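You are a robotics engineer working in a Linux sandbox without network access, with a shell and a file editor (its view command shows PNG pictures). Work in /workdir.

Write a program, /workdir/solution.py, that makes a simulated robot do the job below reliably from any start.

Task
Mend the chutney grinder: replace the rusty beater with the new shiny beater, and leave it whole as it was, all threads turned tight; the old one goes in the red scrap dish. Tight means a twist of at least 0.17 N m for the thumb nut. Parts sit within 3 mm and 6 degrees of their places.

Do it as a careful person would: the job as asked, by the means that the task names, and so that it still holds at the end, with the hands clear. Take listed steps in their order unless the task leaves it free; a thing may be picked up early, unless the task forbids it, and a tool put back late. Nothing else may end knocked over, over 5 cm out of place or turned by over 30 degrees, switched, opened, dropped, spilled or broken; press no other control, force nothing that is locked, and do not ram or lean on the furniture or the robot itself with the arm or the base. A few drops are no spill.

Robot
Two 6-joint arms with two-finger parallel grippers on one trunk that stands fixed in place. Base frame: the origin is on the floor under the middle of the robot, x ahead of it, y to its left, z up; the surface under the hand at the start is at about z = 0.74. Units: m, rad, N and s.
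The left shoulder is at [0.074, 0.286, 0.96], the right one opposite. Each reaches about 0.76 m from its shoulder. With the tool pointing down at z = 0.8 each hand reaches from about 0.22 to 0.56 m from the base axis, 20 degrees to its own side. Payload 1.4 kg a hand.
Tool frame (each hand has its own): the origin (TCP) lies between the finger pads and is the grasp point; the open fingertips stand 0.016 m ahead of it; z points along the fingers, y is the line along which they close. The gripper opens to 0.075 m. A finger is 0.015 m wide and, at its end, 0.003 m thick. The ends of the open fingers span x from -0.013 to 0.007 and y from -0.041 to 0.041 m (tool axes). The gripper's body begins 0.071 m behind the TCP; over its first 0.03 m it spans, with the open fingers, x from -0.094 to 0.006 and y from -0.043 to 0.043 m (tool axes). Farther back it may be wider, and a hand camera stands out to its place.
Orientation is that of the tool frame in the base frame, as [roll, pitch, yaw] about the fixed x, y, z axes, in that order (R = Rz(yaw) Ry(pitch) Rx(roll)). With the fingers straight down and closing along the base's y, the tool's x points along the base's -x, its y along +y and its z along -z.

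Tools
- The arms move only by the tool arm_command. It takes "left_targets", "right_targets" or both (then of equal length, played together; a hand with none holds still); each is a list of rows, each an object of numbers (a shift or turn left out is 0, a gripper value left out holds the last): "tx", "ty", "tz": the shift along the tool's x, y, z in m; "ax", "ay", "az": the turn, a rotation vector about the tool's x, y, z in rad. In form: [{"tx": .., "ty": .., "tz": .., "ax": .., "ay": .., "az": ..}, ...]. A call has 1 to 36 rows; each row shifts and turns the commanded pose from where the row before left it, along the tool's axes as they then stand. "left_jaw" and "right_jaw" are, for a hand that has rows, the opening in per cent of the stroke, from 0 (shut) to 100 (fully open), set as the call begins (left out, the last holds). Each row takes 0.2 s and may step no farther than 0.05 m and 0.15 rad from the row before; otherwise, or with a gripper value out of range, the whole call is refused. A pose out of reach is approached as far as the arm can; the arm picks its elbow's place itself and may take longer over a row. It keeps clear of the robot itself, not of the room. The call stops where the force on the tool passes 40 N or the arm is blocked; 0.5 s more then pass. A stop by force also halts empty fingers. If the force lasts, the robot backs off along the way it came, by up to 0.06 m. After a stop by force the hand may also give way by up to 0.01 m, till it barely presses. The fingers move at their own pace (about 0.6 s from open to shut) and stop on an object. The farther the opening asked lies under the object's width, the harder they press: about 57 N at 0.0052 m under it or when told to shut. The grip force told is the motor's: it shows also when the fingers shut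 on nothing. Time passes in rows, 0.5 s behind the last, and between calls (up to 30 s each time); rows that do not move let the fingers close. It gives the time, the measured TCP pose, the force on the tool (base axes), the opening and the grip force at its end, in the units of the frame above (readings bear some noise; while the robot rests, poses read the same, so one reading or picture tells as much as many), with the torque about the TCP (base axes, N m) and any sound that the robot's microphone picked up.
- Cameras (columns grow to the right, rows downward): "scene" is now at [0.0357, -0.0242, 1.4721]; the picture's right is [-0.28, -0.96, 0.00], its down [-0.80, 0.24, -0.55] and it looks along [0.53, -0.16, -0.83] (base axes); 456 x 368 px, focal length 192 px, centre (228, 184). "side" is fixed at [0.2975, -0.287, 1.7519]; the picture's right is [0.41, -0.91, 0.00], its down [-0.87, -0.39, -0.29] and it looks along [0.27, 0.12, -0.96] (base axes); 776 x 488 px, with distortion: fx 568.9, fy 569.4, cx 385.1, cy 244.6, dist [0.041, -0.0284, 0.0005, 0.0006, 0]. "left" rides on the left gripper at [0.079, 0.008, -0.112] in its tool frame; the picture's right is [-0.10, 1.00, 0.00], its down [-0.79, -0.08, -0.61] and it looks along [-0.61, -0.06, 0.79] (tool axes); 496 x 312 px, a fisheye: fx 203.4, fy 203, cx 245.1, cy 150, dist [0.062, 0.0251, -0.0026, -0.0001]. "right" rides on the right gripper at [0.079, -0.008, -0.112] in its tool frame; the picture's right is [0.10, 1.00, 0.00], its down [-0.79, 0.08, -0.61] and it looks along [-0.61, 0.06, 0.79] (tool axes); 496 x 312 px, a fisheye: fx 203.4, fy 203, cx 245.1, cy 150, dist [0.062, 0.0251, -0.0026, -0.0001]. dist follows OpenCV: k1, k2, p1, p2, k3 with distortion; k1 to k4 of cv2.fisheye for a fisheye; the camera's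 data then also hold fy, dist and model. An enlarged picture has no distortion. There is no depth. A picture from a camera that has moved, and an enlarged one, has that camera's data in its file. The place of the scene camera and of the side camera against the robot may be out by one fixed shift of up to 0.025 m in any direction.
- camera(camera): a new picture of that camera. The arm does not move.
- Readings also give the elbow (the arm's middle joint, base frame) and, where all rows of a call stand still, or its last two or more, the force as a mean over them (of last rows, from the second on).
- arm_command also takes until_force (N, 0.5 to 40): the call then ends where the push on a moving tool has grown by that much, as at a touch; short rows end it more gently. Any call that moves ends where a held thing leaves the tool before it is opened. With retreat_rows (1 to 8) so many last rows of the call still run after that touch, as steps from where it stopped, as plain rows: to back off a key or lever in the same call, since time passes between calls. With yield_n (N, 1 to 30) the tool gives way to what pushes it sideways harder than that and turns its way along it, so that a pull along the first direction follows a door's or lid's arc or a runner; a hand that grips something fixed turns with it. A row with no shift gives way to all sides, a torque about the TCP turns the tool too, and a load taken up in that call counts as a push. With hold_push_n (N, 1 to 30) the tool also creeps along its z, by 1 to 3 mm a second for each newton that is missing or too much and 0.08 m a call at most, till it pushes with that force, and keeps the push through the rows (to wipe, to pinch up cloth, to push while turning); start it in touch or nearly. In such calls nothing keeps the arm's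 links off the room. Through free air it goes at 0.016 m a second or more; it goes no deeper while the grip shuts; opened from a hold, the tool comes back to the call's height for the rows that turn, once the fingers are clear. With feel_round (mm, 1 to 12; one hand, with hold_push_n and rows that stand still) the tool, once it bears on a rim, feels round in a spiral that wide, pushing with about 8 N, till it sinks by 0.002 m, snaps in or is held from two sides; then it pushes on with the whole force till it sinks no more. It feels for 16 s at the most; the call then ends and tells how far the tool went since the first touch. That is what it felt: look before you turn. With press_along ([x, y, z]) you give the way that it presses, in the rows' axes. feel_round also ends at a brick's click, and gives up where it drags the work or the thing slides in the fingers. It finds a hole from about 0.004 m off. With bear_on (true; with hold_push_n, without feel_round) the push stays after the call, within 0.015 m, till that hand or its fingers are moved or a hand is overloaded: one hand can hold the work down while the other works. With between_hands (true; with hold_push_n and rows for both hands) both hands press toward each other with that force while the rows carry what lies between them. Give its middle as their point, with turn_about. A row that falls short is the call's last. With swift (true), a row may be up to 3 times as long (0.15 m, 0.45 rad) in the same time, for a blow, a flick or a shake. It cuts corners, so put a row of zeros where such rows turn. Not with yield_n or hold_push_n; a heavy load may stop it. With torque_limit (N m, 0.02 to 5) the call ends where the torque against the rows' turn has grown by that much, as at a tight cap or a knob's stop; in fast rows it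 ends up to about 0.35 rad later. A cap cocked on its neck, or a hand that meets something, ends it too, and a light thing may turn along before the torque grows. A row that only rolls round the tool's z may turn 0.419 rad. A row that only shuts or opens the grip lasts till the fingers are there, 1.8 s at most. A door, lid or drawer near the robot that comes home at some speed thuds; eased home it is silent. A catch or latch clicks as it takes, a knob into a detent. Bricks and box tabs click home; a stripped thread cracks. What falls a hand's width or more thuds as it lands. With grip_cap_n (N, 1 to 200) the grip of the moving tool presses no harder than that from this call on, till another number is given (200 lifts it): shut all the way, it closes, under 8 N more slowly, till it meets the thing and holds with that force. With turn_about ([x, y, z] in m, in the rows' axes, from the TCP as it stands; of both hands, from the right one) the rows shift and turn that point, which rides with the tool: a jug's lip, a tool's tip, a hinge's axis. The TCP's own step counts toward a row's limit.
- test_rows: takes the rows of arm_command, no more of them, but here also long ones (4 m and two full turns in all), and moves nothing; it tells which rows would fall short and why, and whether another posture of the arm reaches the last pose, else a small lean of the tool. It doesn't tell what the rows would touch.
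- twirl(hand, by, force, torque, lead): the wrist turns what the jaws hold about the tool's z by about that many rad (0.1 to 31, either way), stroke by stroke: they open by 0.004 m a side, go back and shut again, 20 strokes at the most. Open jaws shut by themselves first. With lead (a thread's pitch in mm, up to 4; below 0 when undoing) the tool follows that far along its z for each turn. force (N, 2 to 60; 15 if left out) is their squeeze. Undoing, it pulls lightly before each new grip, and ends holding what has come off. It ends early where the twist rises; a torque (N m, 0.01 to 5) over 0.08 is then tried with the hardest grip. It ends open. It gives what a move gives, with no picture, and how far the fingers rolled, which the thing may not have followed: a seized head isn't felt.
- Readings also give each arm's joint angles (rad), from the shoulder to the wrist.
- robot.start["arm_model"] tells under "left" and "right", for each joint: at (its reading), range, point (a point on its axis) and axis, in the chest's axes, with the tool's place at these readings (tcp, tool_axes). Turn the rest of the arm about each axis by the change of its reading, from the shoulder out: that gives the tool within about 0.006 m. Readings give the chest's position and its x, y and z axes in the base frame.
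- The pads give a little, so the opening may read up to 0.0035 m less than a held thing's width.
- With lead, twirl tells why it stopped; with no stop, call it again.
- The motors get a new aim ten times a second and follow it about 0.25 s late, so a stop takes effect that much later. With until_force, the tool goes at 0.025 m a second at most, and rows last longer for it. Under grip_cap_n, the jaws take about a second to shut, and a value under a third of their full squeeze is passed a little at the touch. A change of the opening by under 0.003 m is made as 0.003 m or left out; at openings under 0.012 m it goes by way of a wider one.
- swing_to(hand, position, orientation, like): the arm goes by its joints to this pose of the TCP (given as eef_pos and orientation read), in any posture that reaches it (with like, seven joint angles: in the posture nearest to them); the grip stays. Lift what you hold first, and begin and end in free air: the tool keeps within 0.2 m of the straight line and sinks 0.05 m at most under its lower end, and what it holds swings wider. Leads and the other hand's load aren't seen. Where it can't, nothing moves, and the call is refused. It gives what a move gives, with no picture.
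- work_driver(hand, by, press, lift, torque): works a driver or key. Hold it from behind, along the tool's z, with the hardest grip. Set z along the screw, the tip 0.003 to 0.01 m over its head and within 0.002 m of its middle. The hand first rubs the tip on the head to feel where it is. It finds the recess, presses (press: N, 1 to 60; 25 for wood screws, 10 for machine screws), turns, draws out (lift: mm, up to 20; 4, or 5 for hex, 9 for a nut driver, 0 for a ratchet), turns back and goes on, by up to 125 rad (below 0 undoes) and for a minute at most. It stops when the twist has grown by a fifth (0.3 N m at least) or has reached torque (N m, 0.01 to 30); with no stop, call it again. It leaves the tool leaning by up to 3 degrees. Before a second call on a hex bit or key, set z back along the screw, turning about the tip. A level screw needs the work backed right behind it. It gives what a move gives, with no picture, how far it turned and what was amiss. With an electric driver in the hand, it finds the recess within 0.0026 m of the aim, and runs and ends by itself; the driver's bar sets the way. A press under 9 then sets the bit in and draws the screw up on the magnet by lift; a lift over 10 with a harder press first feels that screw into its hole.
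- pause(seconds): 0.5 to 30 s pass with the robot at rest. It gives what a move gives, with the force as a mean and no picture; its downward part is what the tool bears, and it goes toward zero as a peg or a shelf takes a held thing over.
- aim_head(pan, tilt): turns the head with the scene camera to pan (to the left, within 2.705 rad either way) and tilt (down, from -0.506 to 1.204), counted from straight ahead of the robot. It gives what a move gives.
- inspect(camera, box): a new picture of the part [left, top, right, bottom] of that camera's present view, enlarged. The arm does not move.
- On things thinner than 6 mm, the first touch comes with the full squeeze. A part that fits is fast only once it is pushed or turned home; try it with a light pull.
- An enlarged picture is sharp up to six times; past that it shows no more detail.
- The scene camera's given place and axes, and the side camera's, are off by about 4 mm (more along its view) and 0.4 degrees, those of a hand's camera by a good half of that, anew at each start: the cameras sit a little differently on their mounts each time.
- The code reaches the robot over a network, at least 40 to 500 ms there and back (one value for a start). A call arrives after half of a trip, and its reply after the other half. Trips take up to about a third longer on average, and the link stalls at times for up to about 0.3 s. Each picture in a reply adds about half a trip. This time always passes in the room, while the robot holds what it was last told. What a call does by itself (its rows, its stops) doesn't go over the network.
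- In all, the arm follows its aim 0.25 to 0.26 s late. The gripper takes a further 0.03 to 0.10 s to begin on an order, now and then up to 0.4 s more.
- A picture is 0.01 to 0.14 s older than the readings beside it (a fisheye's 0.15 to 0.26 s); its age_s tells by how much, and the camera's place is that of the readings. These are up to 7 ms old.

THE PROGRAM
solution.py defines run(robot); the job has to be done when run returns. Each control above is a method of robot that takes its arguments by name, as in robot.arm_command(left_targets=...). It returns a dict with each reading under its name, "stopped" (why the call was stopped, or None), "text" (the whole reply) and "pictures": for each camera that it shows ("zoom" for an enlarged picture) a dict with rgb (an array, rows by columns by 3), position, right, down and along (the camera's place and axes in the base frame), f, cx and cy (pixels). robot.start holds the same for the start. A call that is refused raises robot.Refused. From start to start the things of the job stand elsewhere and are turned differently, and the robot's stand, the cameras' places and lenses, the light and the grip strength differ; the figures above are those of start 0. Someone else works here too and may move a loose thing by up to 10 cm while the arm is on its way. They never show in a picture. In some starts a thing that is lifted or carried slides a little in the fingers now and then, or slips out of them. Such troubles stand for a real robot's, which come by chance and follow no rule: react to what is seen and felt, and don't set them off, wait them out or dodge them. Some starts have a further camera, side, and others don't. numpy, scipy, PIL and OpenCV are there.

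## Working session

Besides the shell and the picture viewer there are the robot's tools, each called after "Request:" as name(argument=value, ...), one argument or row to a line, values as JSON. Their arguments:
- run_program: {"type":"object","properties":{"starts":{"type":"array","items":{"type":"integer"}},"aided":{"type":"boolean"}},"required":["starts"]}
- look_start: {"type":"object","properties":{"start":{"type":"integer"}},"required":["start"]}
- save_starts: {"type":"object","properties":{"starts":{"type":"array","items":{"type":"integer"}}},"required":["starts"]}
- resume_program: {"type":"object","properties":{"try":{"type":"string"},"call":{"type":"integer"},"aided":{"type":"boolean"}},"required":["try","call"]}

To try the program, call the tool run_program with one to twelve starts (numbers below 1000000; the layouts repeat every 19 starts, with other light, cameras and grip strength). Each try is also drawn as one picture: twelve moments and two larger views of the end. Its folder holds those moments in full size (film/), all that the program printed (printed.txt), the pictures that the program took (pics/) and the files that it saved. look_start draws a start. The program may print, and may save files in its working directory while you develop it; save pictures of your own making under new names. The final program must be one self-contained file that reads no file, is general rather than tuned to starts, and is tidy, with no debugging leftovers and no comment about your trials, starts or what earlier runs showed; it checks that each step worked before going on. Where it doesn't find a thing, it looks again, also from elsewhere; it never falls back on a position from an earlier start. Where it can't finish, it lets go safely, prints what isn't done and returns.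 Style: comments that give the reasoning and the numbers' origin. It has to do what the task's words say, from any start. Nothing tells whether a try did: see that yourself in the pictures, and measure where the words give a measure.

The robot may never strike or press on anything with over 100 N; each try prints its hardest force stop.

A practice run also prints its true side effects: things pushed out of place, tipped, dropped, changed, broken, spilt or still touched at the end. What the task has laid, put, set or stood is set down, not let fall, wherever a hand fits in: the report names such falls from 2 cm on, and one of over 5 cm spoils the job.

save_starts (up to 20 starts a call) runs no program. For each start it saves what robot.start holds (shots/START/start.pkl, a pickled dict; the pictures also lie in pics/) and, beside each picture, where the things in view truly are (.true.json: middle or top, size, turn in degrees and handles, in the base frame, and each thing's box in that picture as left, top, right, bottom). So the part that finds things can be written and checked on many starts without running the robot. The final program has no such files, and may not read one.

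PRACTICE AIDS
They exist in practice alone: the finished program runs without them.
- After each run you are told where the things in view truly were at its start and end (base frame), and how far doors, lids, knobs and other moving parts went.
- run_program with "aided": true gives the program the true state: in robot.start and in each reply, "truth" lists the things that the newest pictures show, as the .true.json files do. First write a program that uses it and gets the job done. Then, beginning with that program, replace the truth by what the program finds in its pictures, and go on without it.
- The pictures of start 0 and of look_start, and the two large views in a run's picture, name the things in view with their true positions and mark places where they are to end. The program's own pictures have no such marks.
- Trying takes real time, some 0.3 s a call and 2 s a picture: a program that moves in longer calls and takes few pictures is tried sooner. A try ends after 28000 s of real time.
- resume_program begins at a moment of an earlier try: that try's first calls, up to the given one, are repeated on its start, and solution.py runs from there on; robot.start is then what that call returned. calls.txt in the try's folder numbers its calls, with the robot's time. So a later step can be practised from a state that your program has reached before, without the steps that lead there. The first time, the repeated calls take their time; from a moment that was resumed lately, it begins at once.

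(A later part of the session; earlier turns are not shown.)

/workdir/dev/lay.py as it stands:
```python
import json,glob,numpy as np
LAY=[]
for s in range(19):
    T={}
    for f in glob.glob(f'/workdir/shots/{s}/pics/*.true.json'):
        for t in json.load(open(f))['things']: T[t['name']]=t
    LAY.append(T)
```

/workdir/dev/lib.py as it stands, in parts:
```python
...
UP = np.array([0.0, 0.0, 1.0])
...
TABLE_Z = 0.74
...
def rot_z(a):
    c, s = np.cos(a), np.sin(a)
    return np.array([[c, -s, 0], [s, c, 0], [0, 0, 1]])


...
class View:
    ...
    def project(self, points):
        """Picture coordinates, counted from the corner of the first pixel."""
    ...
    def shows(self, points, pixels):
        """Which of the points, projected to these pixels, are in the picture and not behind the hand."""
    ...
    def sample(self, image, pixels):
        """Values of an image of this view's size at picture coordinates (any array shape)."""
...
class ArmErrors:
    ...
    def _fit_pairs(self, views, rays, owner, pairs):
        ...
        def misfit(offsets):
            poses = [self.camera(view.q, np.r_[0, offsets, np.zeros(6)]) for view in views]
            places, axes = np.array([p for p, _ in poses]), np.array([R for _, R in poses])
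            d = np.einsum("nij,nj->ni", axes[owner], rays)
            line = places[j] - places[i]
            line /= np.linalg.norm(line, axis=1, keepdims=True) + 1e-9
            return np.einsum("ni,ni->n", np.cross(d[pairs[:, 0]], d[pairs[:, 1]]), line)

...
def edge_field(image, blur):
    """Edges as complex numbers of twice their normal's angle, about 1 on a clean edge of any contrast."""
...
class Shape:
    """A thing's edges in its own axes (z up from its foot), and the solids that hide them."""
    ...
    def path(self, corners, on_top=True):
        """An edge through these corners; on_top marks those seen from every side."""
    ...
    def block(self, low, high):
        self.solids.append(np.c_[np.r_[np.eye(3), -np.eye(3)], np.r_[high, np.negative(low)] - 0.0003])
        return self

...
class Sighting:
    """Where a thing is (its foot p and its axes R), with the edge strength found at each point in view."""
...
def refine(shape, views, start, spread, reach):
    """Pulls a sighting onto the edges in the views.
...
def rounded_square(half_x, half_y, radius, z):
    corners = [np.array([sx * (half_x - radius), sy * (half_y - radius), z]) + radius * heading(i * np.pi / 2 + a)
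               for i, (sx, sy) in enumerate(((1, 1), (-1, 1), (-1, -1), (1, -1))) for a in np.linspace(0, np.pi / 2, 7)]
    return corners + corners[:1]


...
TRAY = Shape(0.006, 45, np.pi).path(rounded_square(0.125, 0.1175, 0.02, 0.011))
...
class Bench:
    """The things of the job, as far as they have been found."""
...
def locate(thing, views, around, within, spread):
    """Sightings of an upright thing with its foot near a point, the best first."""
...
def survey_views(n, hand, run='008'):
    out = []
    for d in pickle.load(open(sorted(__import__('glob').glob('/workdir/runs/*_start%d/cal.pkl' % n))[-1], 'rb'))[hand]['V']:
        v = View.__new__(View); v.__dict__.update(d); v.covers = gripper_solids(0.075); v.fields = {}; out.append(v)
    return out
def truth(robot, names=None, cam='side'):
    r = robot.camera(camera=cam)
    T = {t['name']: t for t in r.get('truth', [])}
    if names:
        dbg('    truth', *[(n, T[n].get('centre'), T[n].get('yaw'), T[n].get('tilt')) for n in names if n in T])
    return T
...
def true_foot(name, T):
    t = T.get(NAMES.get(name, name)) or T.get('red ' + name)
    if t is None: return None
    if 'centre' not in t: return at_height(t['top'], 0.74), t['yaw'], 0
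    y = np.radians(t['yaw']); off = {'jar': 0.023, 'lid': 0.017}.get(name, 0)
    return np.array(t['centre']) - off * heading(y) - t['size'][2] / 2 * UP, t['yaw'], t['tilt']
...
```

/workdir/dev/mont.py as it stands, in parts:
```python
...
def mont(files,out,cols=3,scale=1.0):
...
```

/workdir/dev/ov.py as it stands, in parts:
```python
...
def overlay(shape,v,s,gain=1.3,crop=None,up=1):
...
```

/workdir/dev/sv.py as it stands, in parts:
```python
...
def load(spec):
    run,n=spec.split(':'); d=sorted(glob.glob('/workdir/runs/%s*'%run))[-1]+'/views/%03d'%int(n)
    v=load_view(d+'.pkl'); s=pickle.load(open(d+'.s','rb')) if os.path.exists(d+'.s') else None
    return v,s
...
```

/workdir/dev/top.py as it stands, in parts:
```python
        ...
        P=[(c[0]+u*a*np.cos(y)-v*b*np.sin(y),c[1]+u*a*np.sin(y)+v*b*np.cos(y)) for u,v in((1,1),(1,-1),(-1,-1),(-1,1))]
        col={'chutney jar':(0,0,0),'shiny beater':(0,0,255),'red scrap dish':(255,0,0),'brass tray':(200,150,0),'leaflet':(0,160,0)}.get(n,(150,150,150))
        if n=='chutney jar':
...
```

```bash
cd /workdir; cat dev/b.sh dev/devlib.py dev/devrun.py dev/s.sh dev/reg.py dev/sv.py dev/tt.py; ls runs | tail -12
```

```text
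#!/bin/bash
cd /workdir; cat src/p[0-9]*.py dev/devlib.py dev/devrun.py "$@" > solution.py; cp solution.py dev/lib.py; python3 -m pyflakes solution.py 2>/dev/null | grep -v "imported but" ; python3 -c "import ast;ast.parse(open('/workdir/solution.py').read())"
import os, sys, pickle, time
np.set_printoptions(precision=4, suppress=True, linewidth=220)
_OUT = open('out.txt', 'w', buffering=1) if os.path.exists('.link') else sys.stdout
_NCALL = [0]
def dbg(*a):
    print(*a, file=_OUT)
def log_call(arm, rows, options):
    r = arm.reply; h = arm.hand; p, R = arm.pose()
    if rows:
        with open('cmds.pkl', 'ab') as f: pickle.dump((r['t'], h, None if r['stopped'] else (arm.command, arm.p, arm.R, arm.trim)), f)
    extra = [l for l in r['text'].split('\n') if not l.startswith(('left_', 'right_', 'chest', 'head', 't:')) and 'joints allow' not in l and 'stops so far' not in l]
    dbg('  .', h[0], 't%.1f' % r['t'], 'n%d' % len(rows), {k.replace(h + '_', ''): (round(v, 2) if isinstance(v, float) else v) for k, v in options.items()} or '', p, 'e', ((p - arm.p) * 1000).round(1), np.degrees(turn_of(R @ arm.R.T)).round(1), 'F', arm.force.round(1), 'T', arm.torque, 'w', arm.width, 'g', r[h + '_grip_force'], extra or '')
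_NV = [0]
TRUTH = {}
def log_view(arm, view, T=None):
    _NV[0] += 1
    os.makedirs('views', exist_ok=True)
    view.num = _NV[0]; view.hand = arm.hand; view.width = arm.width; view.truth = {t['name']: t for t in T or []}; TRUTH.update(view.truth)
    pickle.dump(view.__dict__, open('views/%03d.pkl' % _NV[0], 'wb'))
    dbg('  view', _NV[0], arm.hand[0])
def load_view(f):
    v = View.__new__(View); v.__dict__.update(pickle.load(open(f, 'rb'))); v.fields = {}; v.covers = v.__dict__.get('covers') or gripper_solids(v.width); return v
def survey_views(n, hand, run='008'):
    out = []
    for d in pickle.load(open(sorted(__import__('glob').glob('/workdir/runs/*_start%d/cal.pkl' % n))[-1], 'rb'))[hand]['V']:
        v = View.__new__(View); v.__dict__.update(d); v.covers = gripper_solids(0.075); v.fields = {}; out.append(v)
    return out
def truth(robot, names=None, cam='side'):
    r = robot.camera(camera=cam)
    T = {t['name']: t for t in r.get('truth', [])}
    if names:
        dbg('    truth', *[(n, T[n].get('centre'), T[n].get('yaw'), T[n].get('tilt')) for n in names if n in T])
    return T
def cached_arms(robot, f):
    D = pickle.load(open(f, 'rb')); A = {}
    for h in SIDE:
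        a = A[h] = Arm.__new__(Arm); a.robot, a.hand, a.side, a.reply = robot, h, SIDE[h], robot.start
        a.errors = ArmErrors.__new__(ArmErrors); a.errors.__dict__.update(D[h]['E']); a.aim_here(); a.lens = View(pickle.load(open('/workdir/shots/0/start.pkl', 'rb'))['pictures'][h])
    return A
def resume_arms(robot, cal, run):
    A = cached_arms(robot, cal)
    if os.path.exists('/workdir/runs/%s/cmds.pkl' % run):
      with open('/workdir/runs/%s/cmds.pkl' % run, 'rb') as f, open('cmds.pkl', 'ab') as g:
        while True:
            try: e = pickle.load(f)
            except EOFError: break
            if e[0] > robot.start['t'] + 0.05: break
            pickle.dump(e, g); a = A[e[1]]
            if e[2]: a.command, a.p, a.R, a.trim = (e[2] + (np.zeros(3),))[:4]
            else: a.aim_here()
    return A['left'], A['right']
def tr(robot, *names, cam='right'):
    T = truth(robot, None, cam)
    dbg('   T', *['%s %s y%d t%d;' % (n.split()[-1], T[n]['centre'], T[n]['yaw'], T[n]['tilt']) if n in T else n + ' unseen' for n in names], '| hand')
    return T
NAMES = {'jar': 'chutney jar', 'tray': 'brass tray', 'lid': 'chutney jar lid', 'collar': 'sealing collar'}
def true_foot(name, T):
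    t = T.get(NAMES.get(name, name)) or T.get('red ' + name)
    if t is None: return None
    if 'centre' not in t: return at_height(t['top'], 0.74), t['yaw'], 0
    y = np.radians(t['yaw']); off = {'jar': 0.023, 'lid': 0.017}.get(name, 0)
    return np.array(t['centre']) - off * heading(y) - t['size'][2] / 2 * UP, t['yaw'], t['tilt']
def log_sighting(hand, thing, view, S, guess=None):
    T = view.truth if view is not None else TRUTH
    s = S[0] if S else None; t = true_foot(thing.name, T); guess = guess or thing.at
    if view is not None:
        pickle.dump(dict(name=thing.name, shape=[k for k, v in globals().items() if v is (thing.loose_shape if hand.held is thing else thing.shape)][0], S=[x.__dict__ for x in S], guess=guess and guess.__dict__, true=t), open('views/%03d.s' % view.num, 'wb'))
    if s is None: dbg('S', thing.name, 'none'); return
    dbg('S', hand.hand[0], 'v%s' % getattr(view, 'num', '-'), thing.name + ('*' if hand.held is thing else ''), s.p, 'y%.0f t%.1f' % tuple(np.degrees([s.yaw, s.tilt])), 'fit', [round(float(x.fit), 2) for x in S],
        'dguess', '' if guess is None else ((s.p - guess.p) * 1000).round(1), 'dtrue', '' if t is None else '%s y%.0f t%d' % (((s.p - t[0]) * 1000).round(1), np.degrees(wrap(s.yaw - np.radians(t[1]), np.pi)), t[2]))
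def save_state(job, i):
    class P(pickle.Pickler):
        def persistent_id(self, o):
            if o is job.right.robot: return 'robot'
            if isinstance(o, Shape): return [k for k, v in globals().items() if v is o][0]
            if isinstance(o, type) and o.__name__ in globals() and globals()[o.__name__] is o and o.__module__ == Job.__module__: return o.__name__
    for v in getattr(job, 'views', []): v.fields = {}
    t = max(job.left.reply['t'], job.right.reply['t'])
    with open('state_%02d.pkl' % i, 'wb') as f: P(f).dump((t, i, job))
def load_state(robot, f):
    class U(pickle.Unpickler):
        def persistent_load(self, k): return robot if k == 'robot' else globals()[k]
    return U(open(f, 'rb')).load()
def run(robot):
    import traceback
    first = 0
    if robot.start['t'] > 1:
        f = open('/workdir/dev/resume.txt').read().strip(); t, first, job = load_state(robot, f); dbg('resumed', f, t, robot.start['t'])
    else:
        job = Job(robot)
    stop = int(open('/workdir/dev/stop.txt').read()) if os.path.exists('/workdir/dev/stop.txt') else 99
    for i, (what, step) in enumerate(job.steps()):
        if i < first: continue
        if i >= stop: return
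        if i: save_state(job, i)
        dbg('STEP', i, what, 't%.1f' % max(job.left.reply['t'], job.right.reply['t']), 'cpu %.0f' % time.process_time())
        try: step()
        except Exception:
            dbg('ERROR', traceback.format_exc()); print('failed at', what, traceback.format_exc()[-300:]); return
    dbg('DONE'); print('done')
#!/bin/bash
# s.sh RUN [pattern]: compact log of run(s)
cd /workdir; for d in runs/$1*; do echo "== $d"; grep -E "${2:-^(S|STEP|calib|ERR|jar|twist|DONE|NOTE)}" $d/out.txt | sed 's/fit \[\([0-9.]*\)[^]]*\]/f\1/; s/  */ /g; s/\[ /[/g' | cut -c1-${3:-170}; done
# reg.py NAMEFILTER run... : re-run the logged sightings
import sys; sys.path.insert(0,'/workdir/dev')
from ov import *
import lib,glob
b=Bench(); TH={t.name:t for t in b.parts+[b.jar,b.tray,b.dish,b.stud]}
verbose='-v' in sys.argv
for run in [a for a in sys.argv[2:] if a!='-v']:
  for d in sorted(glob.glob('/workdir/runs/%s*'%run)):
    rows=[]
    for f in sorted(glob.glob(d+'/views/*.s')):
        s=pickle.load(open(f,'rb')); v=load_view(f[:-2]+'.pkl')
        if len(s['S'])<2 or s['true'] is None or not __import__('re').search(sys.argv[1],s['name']) or not hasattr(lib,s['shape']): continue
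        th=TH[s['name']]; th.shape=getattr(lib,s['shape']); g=s['guess']
        big=th.radius>0.05; around=np.array(s.get('around',g['p'])); within=s.get('within',0.03 if big else 0.015)
        S=locate(th,[v],around,within,[0.004,0.004,0.003 if big else 0.0015,0.004,0.004,0.1])
        per={1:0,90:2*np.pi,36:np.pi,18:np.pi/2}[len(th.shape.yaws)]
        dy=np.degrees(wrap(S[0].yaw-np.radians(s['true'][1]),per)) if per else 0
        riv=[x for x in S if flat_distance(x.p,S[0].p)>0.003 or (per and abs(wrap(x.yaw-S[0].yaw,per))>0.15)]
        rows.append((v.num,v.hand,s['shape'],(S[0].p-s['true'][0])*1e3,dy,S[0].fit,S[0].evidence,riv[0].evidence if riv else 0))
    for r in rows:
        med=np.median([x[3] for x in rows if x[1]==r[1]],0)
        bad=abs(r[4])>4 or np.abs(r[3]-med).max()>4 or r[5]<0.55
        if bad or verbose: print(d[-12:],r[0],r[1][0],r[2],(r[3]).round(1),'y%.0f f%.2f e%.0f/%.0f'%r[4:],'BAD' if bad else '')
# sv.py run:num ... : logged views with the best sighting overlaid -> /tmp/m.png
import sys; sys.path.insert(0,'/workdir/dev')
from ov import *
import lib,glob
def load(spec):
    run,n=spec.split(':'); d=sorted(glob.glob('/workdir/runs/%s*'%run))[-1]+'/views/%03d'%int(n)
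    v=load_view(d+'.pkl'); s=pickle.load(open(d+'.s','rb')) if os.path.exists(d+'.s') else None
    return v,s
if __name__=='__main__':
    fs=[]
    for spec in sys.argv[3:]:
        v,s=load(spec)
        fs.append(overlay(getattr(lib,s['shape']),v,Sighting(s['S'][0]['p'],s['S'][0]['R']),gain=1.3) if s and s['S'] else overlay(None,v,None))
    mont(fs,'/tmp/m.png',int(sys.argv[1]),float(sys.argv[2]))
# tt.py RUN NAME : truth of a thing over the logged views (changes only)
import sys,glob,pickle,numpy as np
d=sorted(glob.glob('/workdir/runs/%s*'%sys.argv[1]))[-1]
for name in sys.argv[2:]:
  last=None;o=[]
  for f in sorted(glob.glob(d+'/views/*.pkl')):
    v=pickle.load(open(f,'rb'));t=v['truth'].get(name)
    if t:
        c=np.r_[t.get('centre',t.get('top')),t['yaw']/1000,t.get('tilt',0)/1000]
        if last is None or np.abs(c-last).max()>0.0015: o.append('v%d %s y%d t%d'%(v['num'],c[:3].tolist(),t['yaw'],t.get('tilt',0)));last=c
  print(name,'; '.join(o))
032_start18
033_start5
034_start5
035_start5
036_start5
037_start5
038_start5
039_start5
040_start0
040_start1
040_start2
040_start3
```

```bash
cd /workdir && cat dev/ov.py dev/sub.py; cat /tmp/t4.py; dev/s.sh 040_start1 'dish|tray|jar .*v-'; dev/s.sh 040_start3 'dish|tray'; dev/s.sh 037 'dish|tray'
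```

```text
import sys; sys.path.insert(0,'/workdir/dev')
from lib import *
from PIL import Image
from mont import mont
def V(run,*ns):
    import glob
    d=sorted(glob.glob('/workdir/runs/%s*'%run))[-1]
    return [load_view(d+'/views/%03d.pkl'%n) for n in ns]
_K=[0]
def nudged(views,s):
    import copy
    out=[]
    for v,n in zip(views,s.nudges):
        w=copy.copy(v);w.c=v.c+n*v.f;out.append(w)
    return out
def overlay(shape,v,s,gain=1.3,crop=None,up=1):
    im=np.clip(v.rgb.astype(float)*gain,0,255).astype(np.uint8)
    P=np.zeros((0,3))
    if shape is not None:
        P,_=shape.seen_from((v.p-s.p)@s.R);P=s.p+P@s.R.T
    px=v.project(P);ok=v.shows(P,px)
    if crop:
        c=v.project(s.p+s.R[:,2]*crop[1]);h=int(crop[0]*v.f[0]/np.linalg.norm(s.p-v.p));o=np.rint(c-h).astype(int);up=496/(2*h)
        im=cv2.warpAffine(im,np.array([[up,0,-o[0]*up+up/2-.5],[0,up,-o[1]*up+up/2-.5]]),(496,496),flags=cv2.INTER_CUBIC);px=(px-o)*up
    for u in px[ok]: cv2.circle(im,tuple(np.rint((u-0.5)*8).astype(int)),9,(0,255,0),-1,cv2.LINE_AA,3)
    _K[0]+=1;f='/tmp/ov%d.png'%_K[0];Image.fromarray(im).save(f);return f
def rzmap(views,s,rs,zs,blur=1.2,half=None):
    out=np.zeros((len(zs),len(rs)));a=np.linspace(0,2*np.pi,90,endpoint=False);cnt=0
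    for v in views:
        F=edge_field(v.rgb,blur);F=np.stack([F.real,F.imag],-1).astype(np.float32)
        U=np.stack([np.cos(a),np.sin(a),0*a],1);T=np.stack([-np.sin(a),np.cos(a),0*a],1)
        P=s.p+(rs[None,:,None,None]*U+zs[:,None,None,None]*UP)@s.R.T
        px=v.project(P);t=v.project(P+1e-5*T@s.R.T)-px;t=t@[1,1j];t/=abs(t)
        ok=v.shows(P,px)
        e=v.sample(F,px)@[1,1j];out+=(ok*np.maximum((-e*np.conj(t)**2).real,0)).sum(-1);cnt=cnt+ok.sum(-1)
    return out/np.maximum(cnt,30)
def show_rz(M,rs,zs,name,thr=0.3):
    pk=np.argwhere((M==ndimage.maximum_filter(M,5))&(M>thr));pk=sorted(pk,key=lambda k:-M[tuple(k)])[:10]
    print(name,' '.join('(r%.1f z%.1f %.2f)'%(rs[j]*1e3,zs[i]*1e3,M[i,j]) for i,j in pk))
    f='/tmp/rz_%s.png'%name;Image.fromarray(np.clip(M*300,0,255).astype(np.uint8)[::-1]).resize((len(rs)*400//len(zs),400),Image.NEAREST).save(f);return f
FREE=np.array([.003,.003,.003,.02,.02,.1])

def go(name,shape,views,near,z,rad,rs=None,zs=None,spread=FREE,step=0.0005,crop=None,fs=None,gs=None,pick=slice(1,4,2),gain=1.3):
    near=np.array(near);t=time.time()
    c=search(shape,views,Sheet(near-rad,near+rad,step),z,count=3);t1=time.time()
    r=[refine(shape,views,s,spread,3*step) for s in c]
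    s=max(r,key=lambda s:s.fit);print(name,[round(float(x.fit),2) for x in c],'->',s.p,np.degrees([s.yaw,s.tilt]).round(1),[round(x.fit,2) for x in r],'%.1f %.1f'%(t1-t,time.time()-t1),'nudge',np.abs(s.nudges).max().round(4))
    views=nudged(views,s)
    if rs is not None: gs.append(show_rz(rzmap(views,s,rs,zs),rs,zs,name))
    if fs is not None: fs.extend(overlay(shape,v,s,crop=crop,gain=gain) for v in views[pick])
    s.views=views
    return s
A=lambda a,b,d=0.2:np.arange(a,b,d)*1e-3
def sub(f,a,b,n=1):
    f='/workdir/src/'+f if not f.startswith('/') else f
    s=open(f).read(); assert s.count(a)>=1,(f,a); open(f,'w').write(s.replace(a,b) if n==0 else s.replace(a,b,n))
import sys; sys.path.insert(0,'/workdir/dev')
from ov import *
from lay import LAY
for n in map(int,sys.argv[1:]):
    vs=survey_views(n,'right'); b=Bench(); out=[]; t0=time.time()
    for th in (b.jar,b.tray,b.dish):
        S=locate(th,vs,np.array([0.55,-0.15,TABLE_Z]),0.25,[0.005]*3+[0.002,0.002,0.1]); th.at=S[0]
        t=true_foot(th.name,LAY[n]); per={'jar':2*np.pi}.get(th.name,np.pi/2)
        out.append('%s %s y%.0f %.2f'%(th.name[-4:],((S[0].p-t[0])*1e3).round(1),np.degrees(wrap(S[0].yaw-np.radians(t[1]),per)),S[0].fit))
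    z=b.tray.at.p[2]+0.0027
    for th in (b.jar,b.tray,b.dish): th.at.p[2]=TABLE_Z
    b.tray.at.R=rot_z(wrap(b.tray.at.yaw,np.pi/2))
    G=search(BEATER,vs,Sheet((0.4,b.tray.at.p[1]-0.12),(0.85,0.2),0.002),z,count=200)
    G=[g for g in G if b.level(g.p)==TABLE_Z and room_between(g.p[None],b.posts())>0.025]
    t=true_foot('shiny beater',LAY[n])
    d=[flat_distance(g.p,t[0]) for g in G]
    print(n,*out,'rank',[i for i,x in enumerate(d) if x<0.02][:1],[round(float(g.fit),2) for g in G[:4]],'%.0fs'%(time.time()-t0),flush=True)
== runs/040_start1
S r v- tray [0.4449 -0.3836 0.7399] y0 t1.2 f1.01 dguess dtrue [-3.1 -0.6 -0.1] y-90 t0
S r v- tray [0.445 -0.3836 0.7388] y0 t0.0 f1.01 dguess dtrue [-3. -0.6 -1.2] y-90 t0
S r v- scrap dish [0.7937 -0.3479 0.7431] y21 t0.2 f0.83 dguess dtrue [-4.3 3.1 3.1] y-1 t0
STEP 7 put the rusty beater in the scrap dish t487.5 cpu 63
S r v42 scrap dish [0.803 -0.349 0.7428] y21 t0.2 f0.91 dguess [9.3 -1.1 2.8] dtrue [5. 2. 2.8] y-1 t0
== runs/040_start3
S r v- tray [0.45 -0.3339 0.7411] y1 t1.4 f0.96 dguess dtrue [2. -0.9 1.1] y-89 t0
S r v- tray [0.4501 -0.3339 0.7428] y1 t0.0 f0.96 dguess dtrue [2.1 -0.9 2.8] y-89 t0
S r v- scrap dish [0.7397 -0.3279 0.7434] y17 t0.1 f0.84 dguess dtrue [6.7 4.1 3.4] y-0 t0
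STEP 7 put the rusty beater in the scrap dish t571.1 cpu 73
S r v49 scrap dish [0.7491 -0.3285 0.7452] y17 t0.2 f0.61 dguess [9.4 -0.6 5.2] dtrue [16.1 3.5 5.2] y0 t0
== runs/037_start5
S r v- tray [0.4008 -0.3449 0.7408] y1 t1.0 f1.0 dguess dtrue [2.8 -11.9 0.8] y-89 t0
S r v- tray [0.4009 -0.3449 0.7392] y1 t0.0 f1.0 dguess dtrue [2.9 -11.9 -0.8] y-89 t0
S r v- scrap dish [0.6185 -0.3035 0.738 ] y-1 t0.1 f0.93 dguess dtrue [6.5 -8.5 -2. ] y-89 t0
STEP 7 put the rusty beater in the scrap dish t439.7 cpu 61
S r v44 scrap dish [0.621 -0.3049 0.7428] y-1 t0.0 f0.85 dguess [2.5 -1.4 2.8] dtrue [9. -9.9 2.8] y-89 t0
```

```bash
cd /workdir && cat > /tmp/d1.py <<'E'
import sys; sys.path.insert(0,'/workdir/dev')
from sv import *
def sqmap(v,p,R,hs,zs,rad,blur=1.2,side=None):
    F=edge_field(v.rgb,blur);F=np.stack([F.real,F.imag],-1).astype(np.float32)
    out=np.zeros((len(zs),len(hs)))
    for j,h in enumerate(hs):
        sh=Shape(0.003).path(rounded_square(h,h,rad,0))
        pts,T=sh.points,sh.tangents
        eye=(v.p-p)@R
        n=np.cross(T,UP)
        near=np.einsum('ni,ni->n',n,eye-pts)>0
        k=np.ones(len(pts),bool) if side is None else near if side=='near' else ~near
        pts,T=pts[k],T[k]
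        P=p+(pts[None]+zs[:,None,None]*UP)@R.T
        px=v.project(P);t=v.project(P+1e-5*T@R.T)-px;t=t@[1,1j];t/=abs(t)
        ok=v.shows(P,px);e=v.sample(F,px)@[1,1j]
        out[:,j]=(ok*np.maximum((-e*np.conj(t)**2).real,0)).sum(-1)/np.maximum(ok.sum(-1),10)
    return out
fs=[]
for spec,off in (('037:44',(2.9,-11.9,0)),('040_start1:42',(-3,-.6,0)),('040_start3:49',(2.1,-.9,2.8))):
    v,s=load(spec); p=s['true'][0]+np.array(off)*1e-3; R=rot_z(np.radians(s['true'][1]))
    print(spec,p,v.p,v.truth['red scrap dish'])
    fs.append(overlay(None,v,Sighting(p,R)))
    fs.append(overlay(Shape(0.003).path(rounded_square(.0525,.0525,.015,.022)).path(rounded_square(.0525,.0525,.015,0)),v,Sighting(p,R)))
mont(fs[0::2]+fs[1::2],'/tmp/m.png',3,1.0)
E
python3 /tmp/d1.py
```

```text
037:44 [ 0.6149 -0.3069  0.74  ] [ 0.4948 -0.3039  0.9005] {'name': 'red scrap dish', 'centre': [0.612, -0.295, 0.751], 'size': [0.105, 0.105, 0.022], 'yaw': -92.0, 'tilt': 0, 'foot_top_z': [0.74, 0.762]}
040_start1:42 [ 0.795  -0.3516  0.74  ] [ 0.5353 -0.3314  0.9464] {'name': 'red scrap dish', 'centre': [0.798, -0.351, 0.751], 'size': [0.105, 0.105, 0.022], 'yaw': -158.0, 'tilt': 0, 'foot_top_z': [0.74, 0.762]}
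040_start3:49 [ 0.7351 -0.3329  0.7428] [ 0.5347 -0.3196  0.9039] {'name': 'red scrap dish', 'centre': [0.733, -0.332, 0.751], 'size': [0.105, 0.105, 0.022], 'yaw': 17.0, 'tilt': 0, 'foot_top_z': [0.74, 0.762]}
```

View /tmp/m.png

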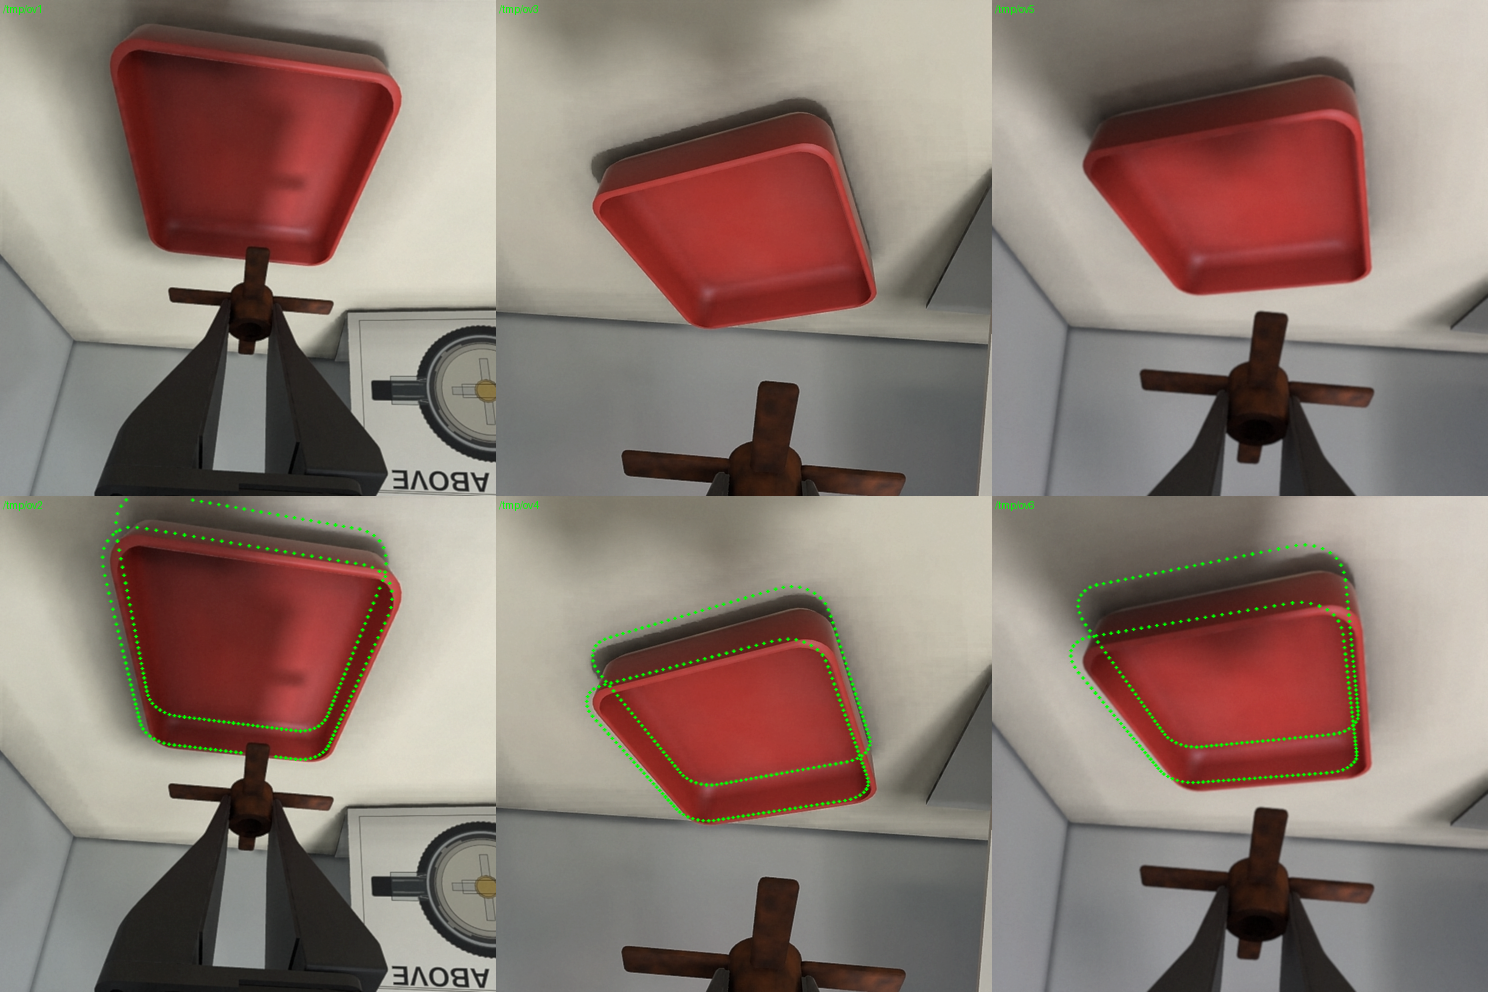

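```bash
cd /workdir && cat > /tmp/d2.py <<'E'
import sys; sys.path.insert(0,'/workdir/dev')
from sv import *
def dish(ho,ro,zo,hi,hf,zf,rf=None):
    s=Shape(0.003,18,np.pi/2).path(rounded_square(ho,ho,ro,zo)).path(rounded_square(hi,hi,ro-(ho-hi),0.0215))
    s.path(rounded_square(hf,hf,rf or ro-(ho-hf),zf),False)
    return s.block((-hf+.003,-hf+.003,0),(hf-.003,hf-.003,0.021))
D=[]
for spec,off in (('037:44',(2.9,-9.9,0)),('040_start1:42',(-3,2,0)),('040_start3:49',(6,3,2.8))):
    v,s=load(spec); D.append((v,Sighting(s['true'][0]+np.array(off)*1e-3,rot_z(np.radians(s['true'][1]))),s['true'][0]))
def score(x,show=False):
    sh=dish(*x); S=[refine(sh,[v],g,[.004,.004,.002,.002,.002,.05],0.005) for v,g,t in D]
    if show:
        for s,(v,g,t) in zip(S,D): print(((s.p-t)*1e3).round(1),round(s.fit,2))
        mont([overlay(sh,v,s) for s,(v,g,t) in zip(S,D)],'/tmp/m.png',3,1.0)
    return np.mean([s.fit for s in S])
x=np.array([.0525,.013,.021,.0485,.048,.001]); best=score(x)
for it in range(3):
  for k in (1,2,3,4,5):
    for d in (-.002,-.001,-.0005,.0005,.001,.002):
        y=x.copy();y[k]+=d;s=score(y)
        if s>best: best,x=s,y
  print(x,best)
score(x,True)
E
python3 /tmp/d2.py
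```

```text
[0.0525 0.0135 0.0195 0.05   0.0485 0.001 ] 0.82135575075954
[0.0525 0.0125 0.0195 0.0505 0.0485 0.001 ] 0.8281874371946917
[0.0525 0.0125 0.02   0.051  0.048  0.001 ] 0.8468530930708374
[ 3.6 -8.7  3.1] 0.85
[-3.1  2.8  3. ] 0.88
[0.1 5.5 8.8] 0.82
```

View /tmp/m.png

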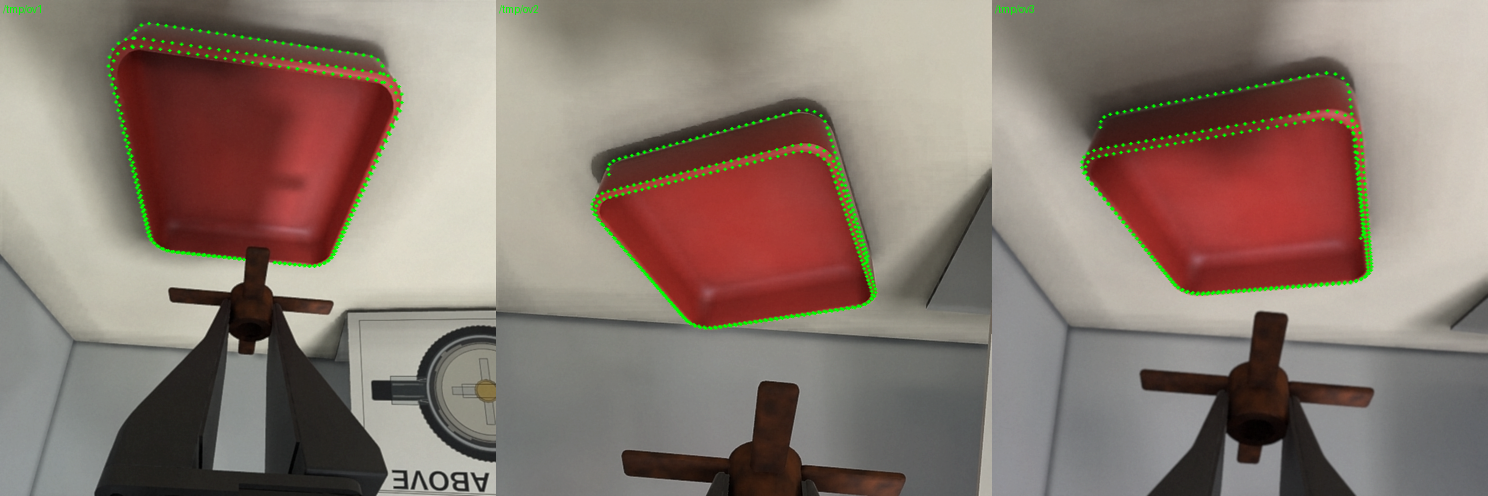

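```bash
cd /workdir && cat > /tmp/d3.py <<'E'
exec(open('/tmp/d2.py').read().split('def score')[0])
from lay import LAY
def variant(inner,foot,zo=0.021,hf=0.048,zf=0.002,hi=0.0485):
    s=Shape(0.003,18,np.pi/2).path(rounded_square(.0525,.0525,.013,zo))
    if inner: s.path(rounded_square(hi,hi,.0095,0.0215),False)
    if foot: s.path(rounded_square(hf,hf,.011,zf),False)
    return s.block((-.046,-.046,0),(.046,.046,0.021))
b=Bench(); W={}
for n in (0,4,5,13,16,18):
    vs=survey_views(n,'right'); t=true_foot('tray',LAY[n])
    tr=refine(TRAY,vs,Sighting(t[0],rot_z(np.radians(t[1]+90))),[.005]*3+[.03,.03,.1],0.02)
    W[n]=(vs,tr,t[0])
for name,sh in dict(outer=variant(0,0),foot=variant(0,1),all=variant(1,1),all2=variant(1,1,.0205,.048,.001,.049)).items():
    b.dish.shape=sh; print(name)
    for v,g,t in D:
        s=locate(b.dish,[v],g.p+(0.01,0.005,0),0.03,[.004,.004,.003,.004,.004,.1])[0]; print('   ',((s.p-t)*1e3).round(1),round(s.fit,2),end='')
    print()
    for n,(vs,tr,t0) in W.items():
        t=true_foot('scrap dish',LAY[n])[0]
        s=locate(b.dish,vs,np.array([0.55,-0.15,TABLE_Z]),0.25,[0.005]*3+[0.002,0.002,0.1])[0]
        print('   ',(((s.p-tr.p)@tr.R@rot_z(tr.yaw).T-(t-t0))*1e3).round(1),round(s.fit,2),end='')
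    print()
E
python3 /tmp/d3.py
```

```text
outer
    [ 4.2 -8.7  1.4] 0.9    [-4.1  3.3  2.9] 0.94    [4.5 4.3 5.2] 0.86
    [ 1.9  3.1 -3.3] 0.92    [-0.3  2.2 -3. ] 0.88    [ 3.5  3.3 -5.7] 0.94    [ 3.9  0.9 -5.3] 0.89    [ 5.2 -5.9 -5.7] 0.92    [ 1.3  1.1 -3.3] 0.87
foot
    [ 3.9 -8.7  1.5] 0.9    [-4.9  3.6  3.5] 0.9    [0.3 5.7 7.8] 0.88
    [ 2.6  2.2 -4. ] 0.9    [ 0.8  1.4 -3. ] 0.85    [ 3.   3.2 -4.6] 0.89    [ 1.1  0.9 -2.7] 0.85    [ 3.5 -4.3 -3.8] 0.89    [-1.6  0.9 -1.6] 0.84
all
    [ 3.6 -8.5  2.1] 0.65    [-6.7  4.2  4.9] 0.72    [-0.4  5.9  8.6] 0.68
    [-4.7  6.2  1.8] 0.86    [-6.   2.5  2. ] 0.83    [-4.6  4.6  2.4] 0.86    [-5.5  2.5  2.9] 0.83    [-3.8 -1.6  2.5] 0.86    [-8.3  2.3  2.8] 0.84
all2
    [ 3.8 -8.7  2.6] 0.78    [-4.2  3.8  3.7] 0.77    [0.3 5.9 8.7] 0.74
    [-3.5  5.6  1.1] 0.87    [-5.   2.3  1.5] 0.84    [-3.3  4.4  1.5] 0.87    [-4.2  2.2  2.2] 0.83    [-1.9 -2.3  1.2] 0.87    [-6.4  1.9  1.9] 0.84
```

```bash
cd /workdir && dev/s.sh 040_start1 '^(S|STEP|twist)' | cut -c1-140 | sed 's/ dguess/ g/; s/ dtrue/ t/'
```

```text
== runs/040_start1
STEP 0 look round t0.0 cpu 0
S r v- tray [0.4449 -0.3836 0.7399] y0 t1.2 f1.01 g t [-3.1 -0.6 -0.1] y-90 t0
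S r v- jar [0.3756 -0.0975 0.7426] y-127 t1.5 f0.68 g t [-3.3 -0.9 3.1] y-0 t0
S r v- jar [0.3736 -0.0957 0.7434] y-128 t1.5 f0.65 g t [-5.3 0.9 3.9] y-1 t0
S r v- jar [0.3737 -0.0952 0.74 ] y-128 t0.4 f0.65 g t [-5.1 1.4 0.5] y-1 t0
S r v- tray [0.445 -0.3836 0.7388] y0 t0.0 f1.01 g t [-3. -0.6 -1.2] y-90 t0
S r v- scrap dish [0.7937 -0.3479 0.7431] y21 t0.2 f0.83 g t [-4.3 3.1 3.1] y-1 t0
STEP 1 lay the shiny beater ready t81.7 cpu 46
S r v- shiny beater [0.638 -0.1416 0.74 ] y110 t0.0 f0.23 g t [-5. 1.4 0. ] y-2 t0
S r v25 shiny beater [0.6396 -0.1395 0.7386] y111 t0.8 f0.74 g [1.6 2.2 -1.4] t [-3.4 3.5 -1.4] y-1 t0
S r v26 shiny beater [0.6394 -0.1417 0.7414] y112 t0.2 f0.75 g [-0.2 -2.3 2.7] t [-3.6 1.3 1.4] y-0 t0
S r v27 shiny beater* [0.483 -0.3225 0.7679] y87 t0.2 f0.7 g [0.1 -0.2 -1. ] t [-3. 2.5 -2.1] y0 t1
STEP 2 bring the jar between the hands t142.4 cpu 51
S r v28 jar [0.3737 -0.0966 0.7405] y-127 t0.9 f0.77 g [-0.1 -1.4 0.5] t [-5.2 -0. 1. ] y-0 t0
S r v29 jar [0.4097 -0.0923 0.741 ] y135 t0.5 f0.76 g [0.2 -2.3 1. ] t [-4.6 1. 1.5] y-0 t0
STEP 3 hold the jar t167.3 cpu 55
S l v30 jar [0.412 -0.0981 0.742 ] y134 t0.6 f0.76 g [2.4 -5.8 1. ] t [-2.2 -4.8 2.5] y-1 t0
STEP 4 take off the lid t190.2 cpu 57
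S r v31 jar [0.4092 -0.0908 0.7406] y134 t0.6 f0.8 g [-2.8 7.3 -1.4] t [-5.8 2.8 1.1] y0 t0
S r v32 lid [0.4095 -0.0905 0.8446] y134 t0.5 f0.8 g [0.3 0.3 -0. ] t [-5.3 3.7 0.6] y0 t0
S r v33 lid* [0.4455 -0.4247 0.7701] y162 t1.2 f0.9 g [0.4 -0.4 -0.4] t [-2.6 2.9 1.1] y1 t1
STEP 5 take off the thumb nut t235.7 cpu 61
S r v34 thumb nut [0.4111 -0.0904 0.8173] y-4 t0.2 f0.82 g [1.9 0.3 -0.3] t [-3.9 2.6 -0.7] y42 t0
S r v35 thumb nut [0.4113 -0.0904 0.8193] y-2 t0.5 f0.69 g [0.2 0.1 -0. ] t [-3.7 3.6 -0.7] y-19 t0
S r v36 thumb nut [0.4109 -0.0902 0.8214] y1 t0.3 f0.66 g [-0.4 0.2 -0.1] t [-4.1 3.8 -0.6] y-80 t0
S r v37 thumb nut [0.4124 -0.0892 0.8236] y-5 t0.3 f0.69 g [1.4 1. 0.1] t [-3.6 3.8 -0.4] y25 t0
S r v38 thumb nut* [0.3595 -0.314 0.77 ] y70 t0.4 f0.75 g [-0.6 -0.2 -0.2] t [-4.5 2. -2. ] y87 t1
STEP 6 take off the collar t462.1 cpu 63
S r v39 collar [0.4114 -0.09 0.8068] y-2 t0.3 f0.59 g [0.3 0.4 -0.8] t [-4.6 3. -1.2] y43 t0
S r v40 collar* [0.4054 -0.315 0.7689] y-23 t0.4 f0.71 g [1.7 -0. -0.7] t [-2.6 3. -2.1] y44 t0
STEP 7 put the rusty beater in the scrap dish t487.5 cpu 63
S r v41 rusty beater [0.4129 -0.0886 0.7867] y135 t0.4 f0.59 g [1.5 1.4 -2.9] t [-3.1 4.4 -3.3] y-0 t0
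S r v42 scrap dish [0.803 -0.349 0.7428] y21 t0.2 f0.91 g [9.3 -1.1 2.8] t [5. 2. 2.8] y-1 t0
S r v43 rusty beater* [0.7887 -0.3478 0.7855] y86 t40.5 f0.75 g [-1.5 0. 1.8] t [2.7 1.2 4.5] y0 t40
STEP 8 fit the shiny beater t519.0 cpu 64
S r v44 shiny beater [0.4845 -0.3221 0.7425] y87 t0.2 f0.81 g [0.4 1.8 -1.5] t [-2.5 2.9 -1.5] y0 t0
S r v45 shiny beater* [0.398 -0.0771 0.8646] y136 t0.2 f0.73 g [-0.6 0.3 -0.1] t [-4. 2.9 -1.4] y-1 t0
S r v46 stud [0.4132 -0.0892 0.7868] y0 t0.9 f0.84 g [0.3 -0.6 -2.8] t 
STEP 9 fit the collar t552.0 cpu 65
S r v47 collar [0.403 -0.3152 0.7414] y-0 t0.0 f0.88 g [-1. -0.6 -2.6] t [-3. 1.8 -2.6] y67 t0
S r v48 collar* [0.4039 -0.0724 0.8618] y-2 t0.4 f0.73 g [0.8 1.1 -0.5] t [-4.1 2.6 -2.2] y67 t1
S r v49 shiny beater [0.4138 -0.0889 0.7866] y137 t1.3 f0.64 g [0.6 0.3 -0.2] t [-2.2 3.1 -3.4] y-0 t0
STEP 10 screw on the thumb nut t584.2 cpu 66
S r v50 thumb nut [0.3594 -0.3142 0.7422] y3 t0.5 f0.81 g [-0.8 -0.2 -1.8] t [-4.6 1.8 -1.8] y20 t0
S r v51 thumb nut* [0.3953 -0.085 0.8631] y71 t0.8 f0.79 g [-0.7 0.5 -0.7] t [-4.7 1. -0.9] y20 t0
S r v52 collar [0.4122 -0.0907 0.8072] y2 t0.5 f0.61 g [-1.6 -1.8 2.4] t [-4.8 1.3 -0.8] y72 t0
S r v53 thumb nut [0.4086 -0.0923 0.8248] y-0 t0.6 f0.7 g [-3.6 -1.6 2. ] t [-4.4 2.7 -0.2] y-79 t0
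S r v54 thumb nut [0.4085 -0.0924 0.8226] y-3 t0.7 f0.68 g [-0.1 -0. -0. ] t [-4.5 2.6 -0.4] y-18 t0
S r v55 thumb nut [0.4092 -0.0929 0.8207] y-4 t0.9 f0.69 g [0.7 -0.6 0.2] t [-3.8 2.1 -0.3] y46 t0
S r v56 thumb nut [0.4094 -0.0932 0.8185] y3 t0.6 f0.74 g [0.2 -0.2 -0.2] t [-3.6 1.8 -0.5] y-60 t0
STEP 11 tighten the thumb nut t802.0 cpu 68
twist 0.37 0.05
S r v57 thumb nut [0.4089 -0.0939 0.8184] y3 t0.5 f0.8 g [-1.6 -0.5 1.3] t [-4.1 1.1 0.4] y-25 t0
STEP 12 shut the lid t836.1 cpu 68
S r v58 lid [0.4446 -0.4287 0.7443] y178 t0.0 f0.93 g [-0.9 -5.2 0.3] t [-4.4 1.9 0.3] y0 t0
S r v59 lid* [0.4121 -0.0912 0.8791] y135 t7.0 f0.79 g [0.1 -0.8 0.9] t [-2.7 5. 0.1] y1 t7
S r v60 jar [0.4088 -0.0938 0.741 ] y134 t0.3 f0.77 g [-0.5 -3. 0.4] t [-4.2 1.8 0.5] y0 t0
STEP 13 put the jar back t874.3 cpu 70
S r v61 jar [0.4079 -0.0931 0.7405] y134 t0.6 f0.79 g [-0.8 0.7 -0.5] t [-5. 2.5 1. ] y0 t0
S r v62 jar [0.3728 -0.0987 0.7409] y-128 t0.7 f0.78 g [-1.8 -1.8 0.9] t [-5.7 1.5 1.4] y1 t0
```

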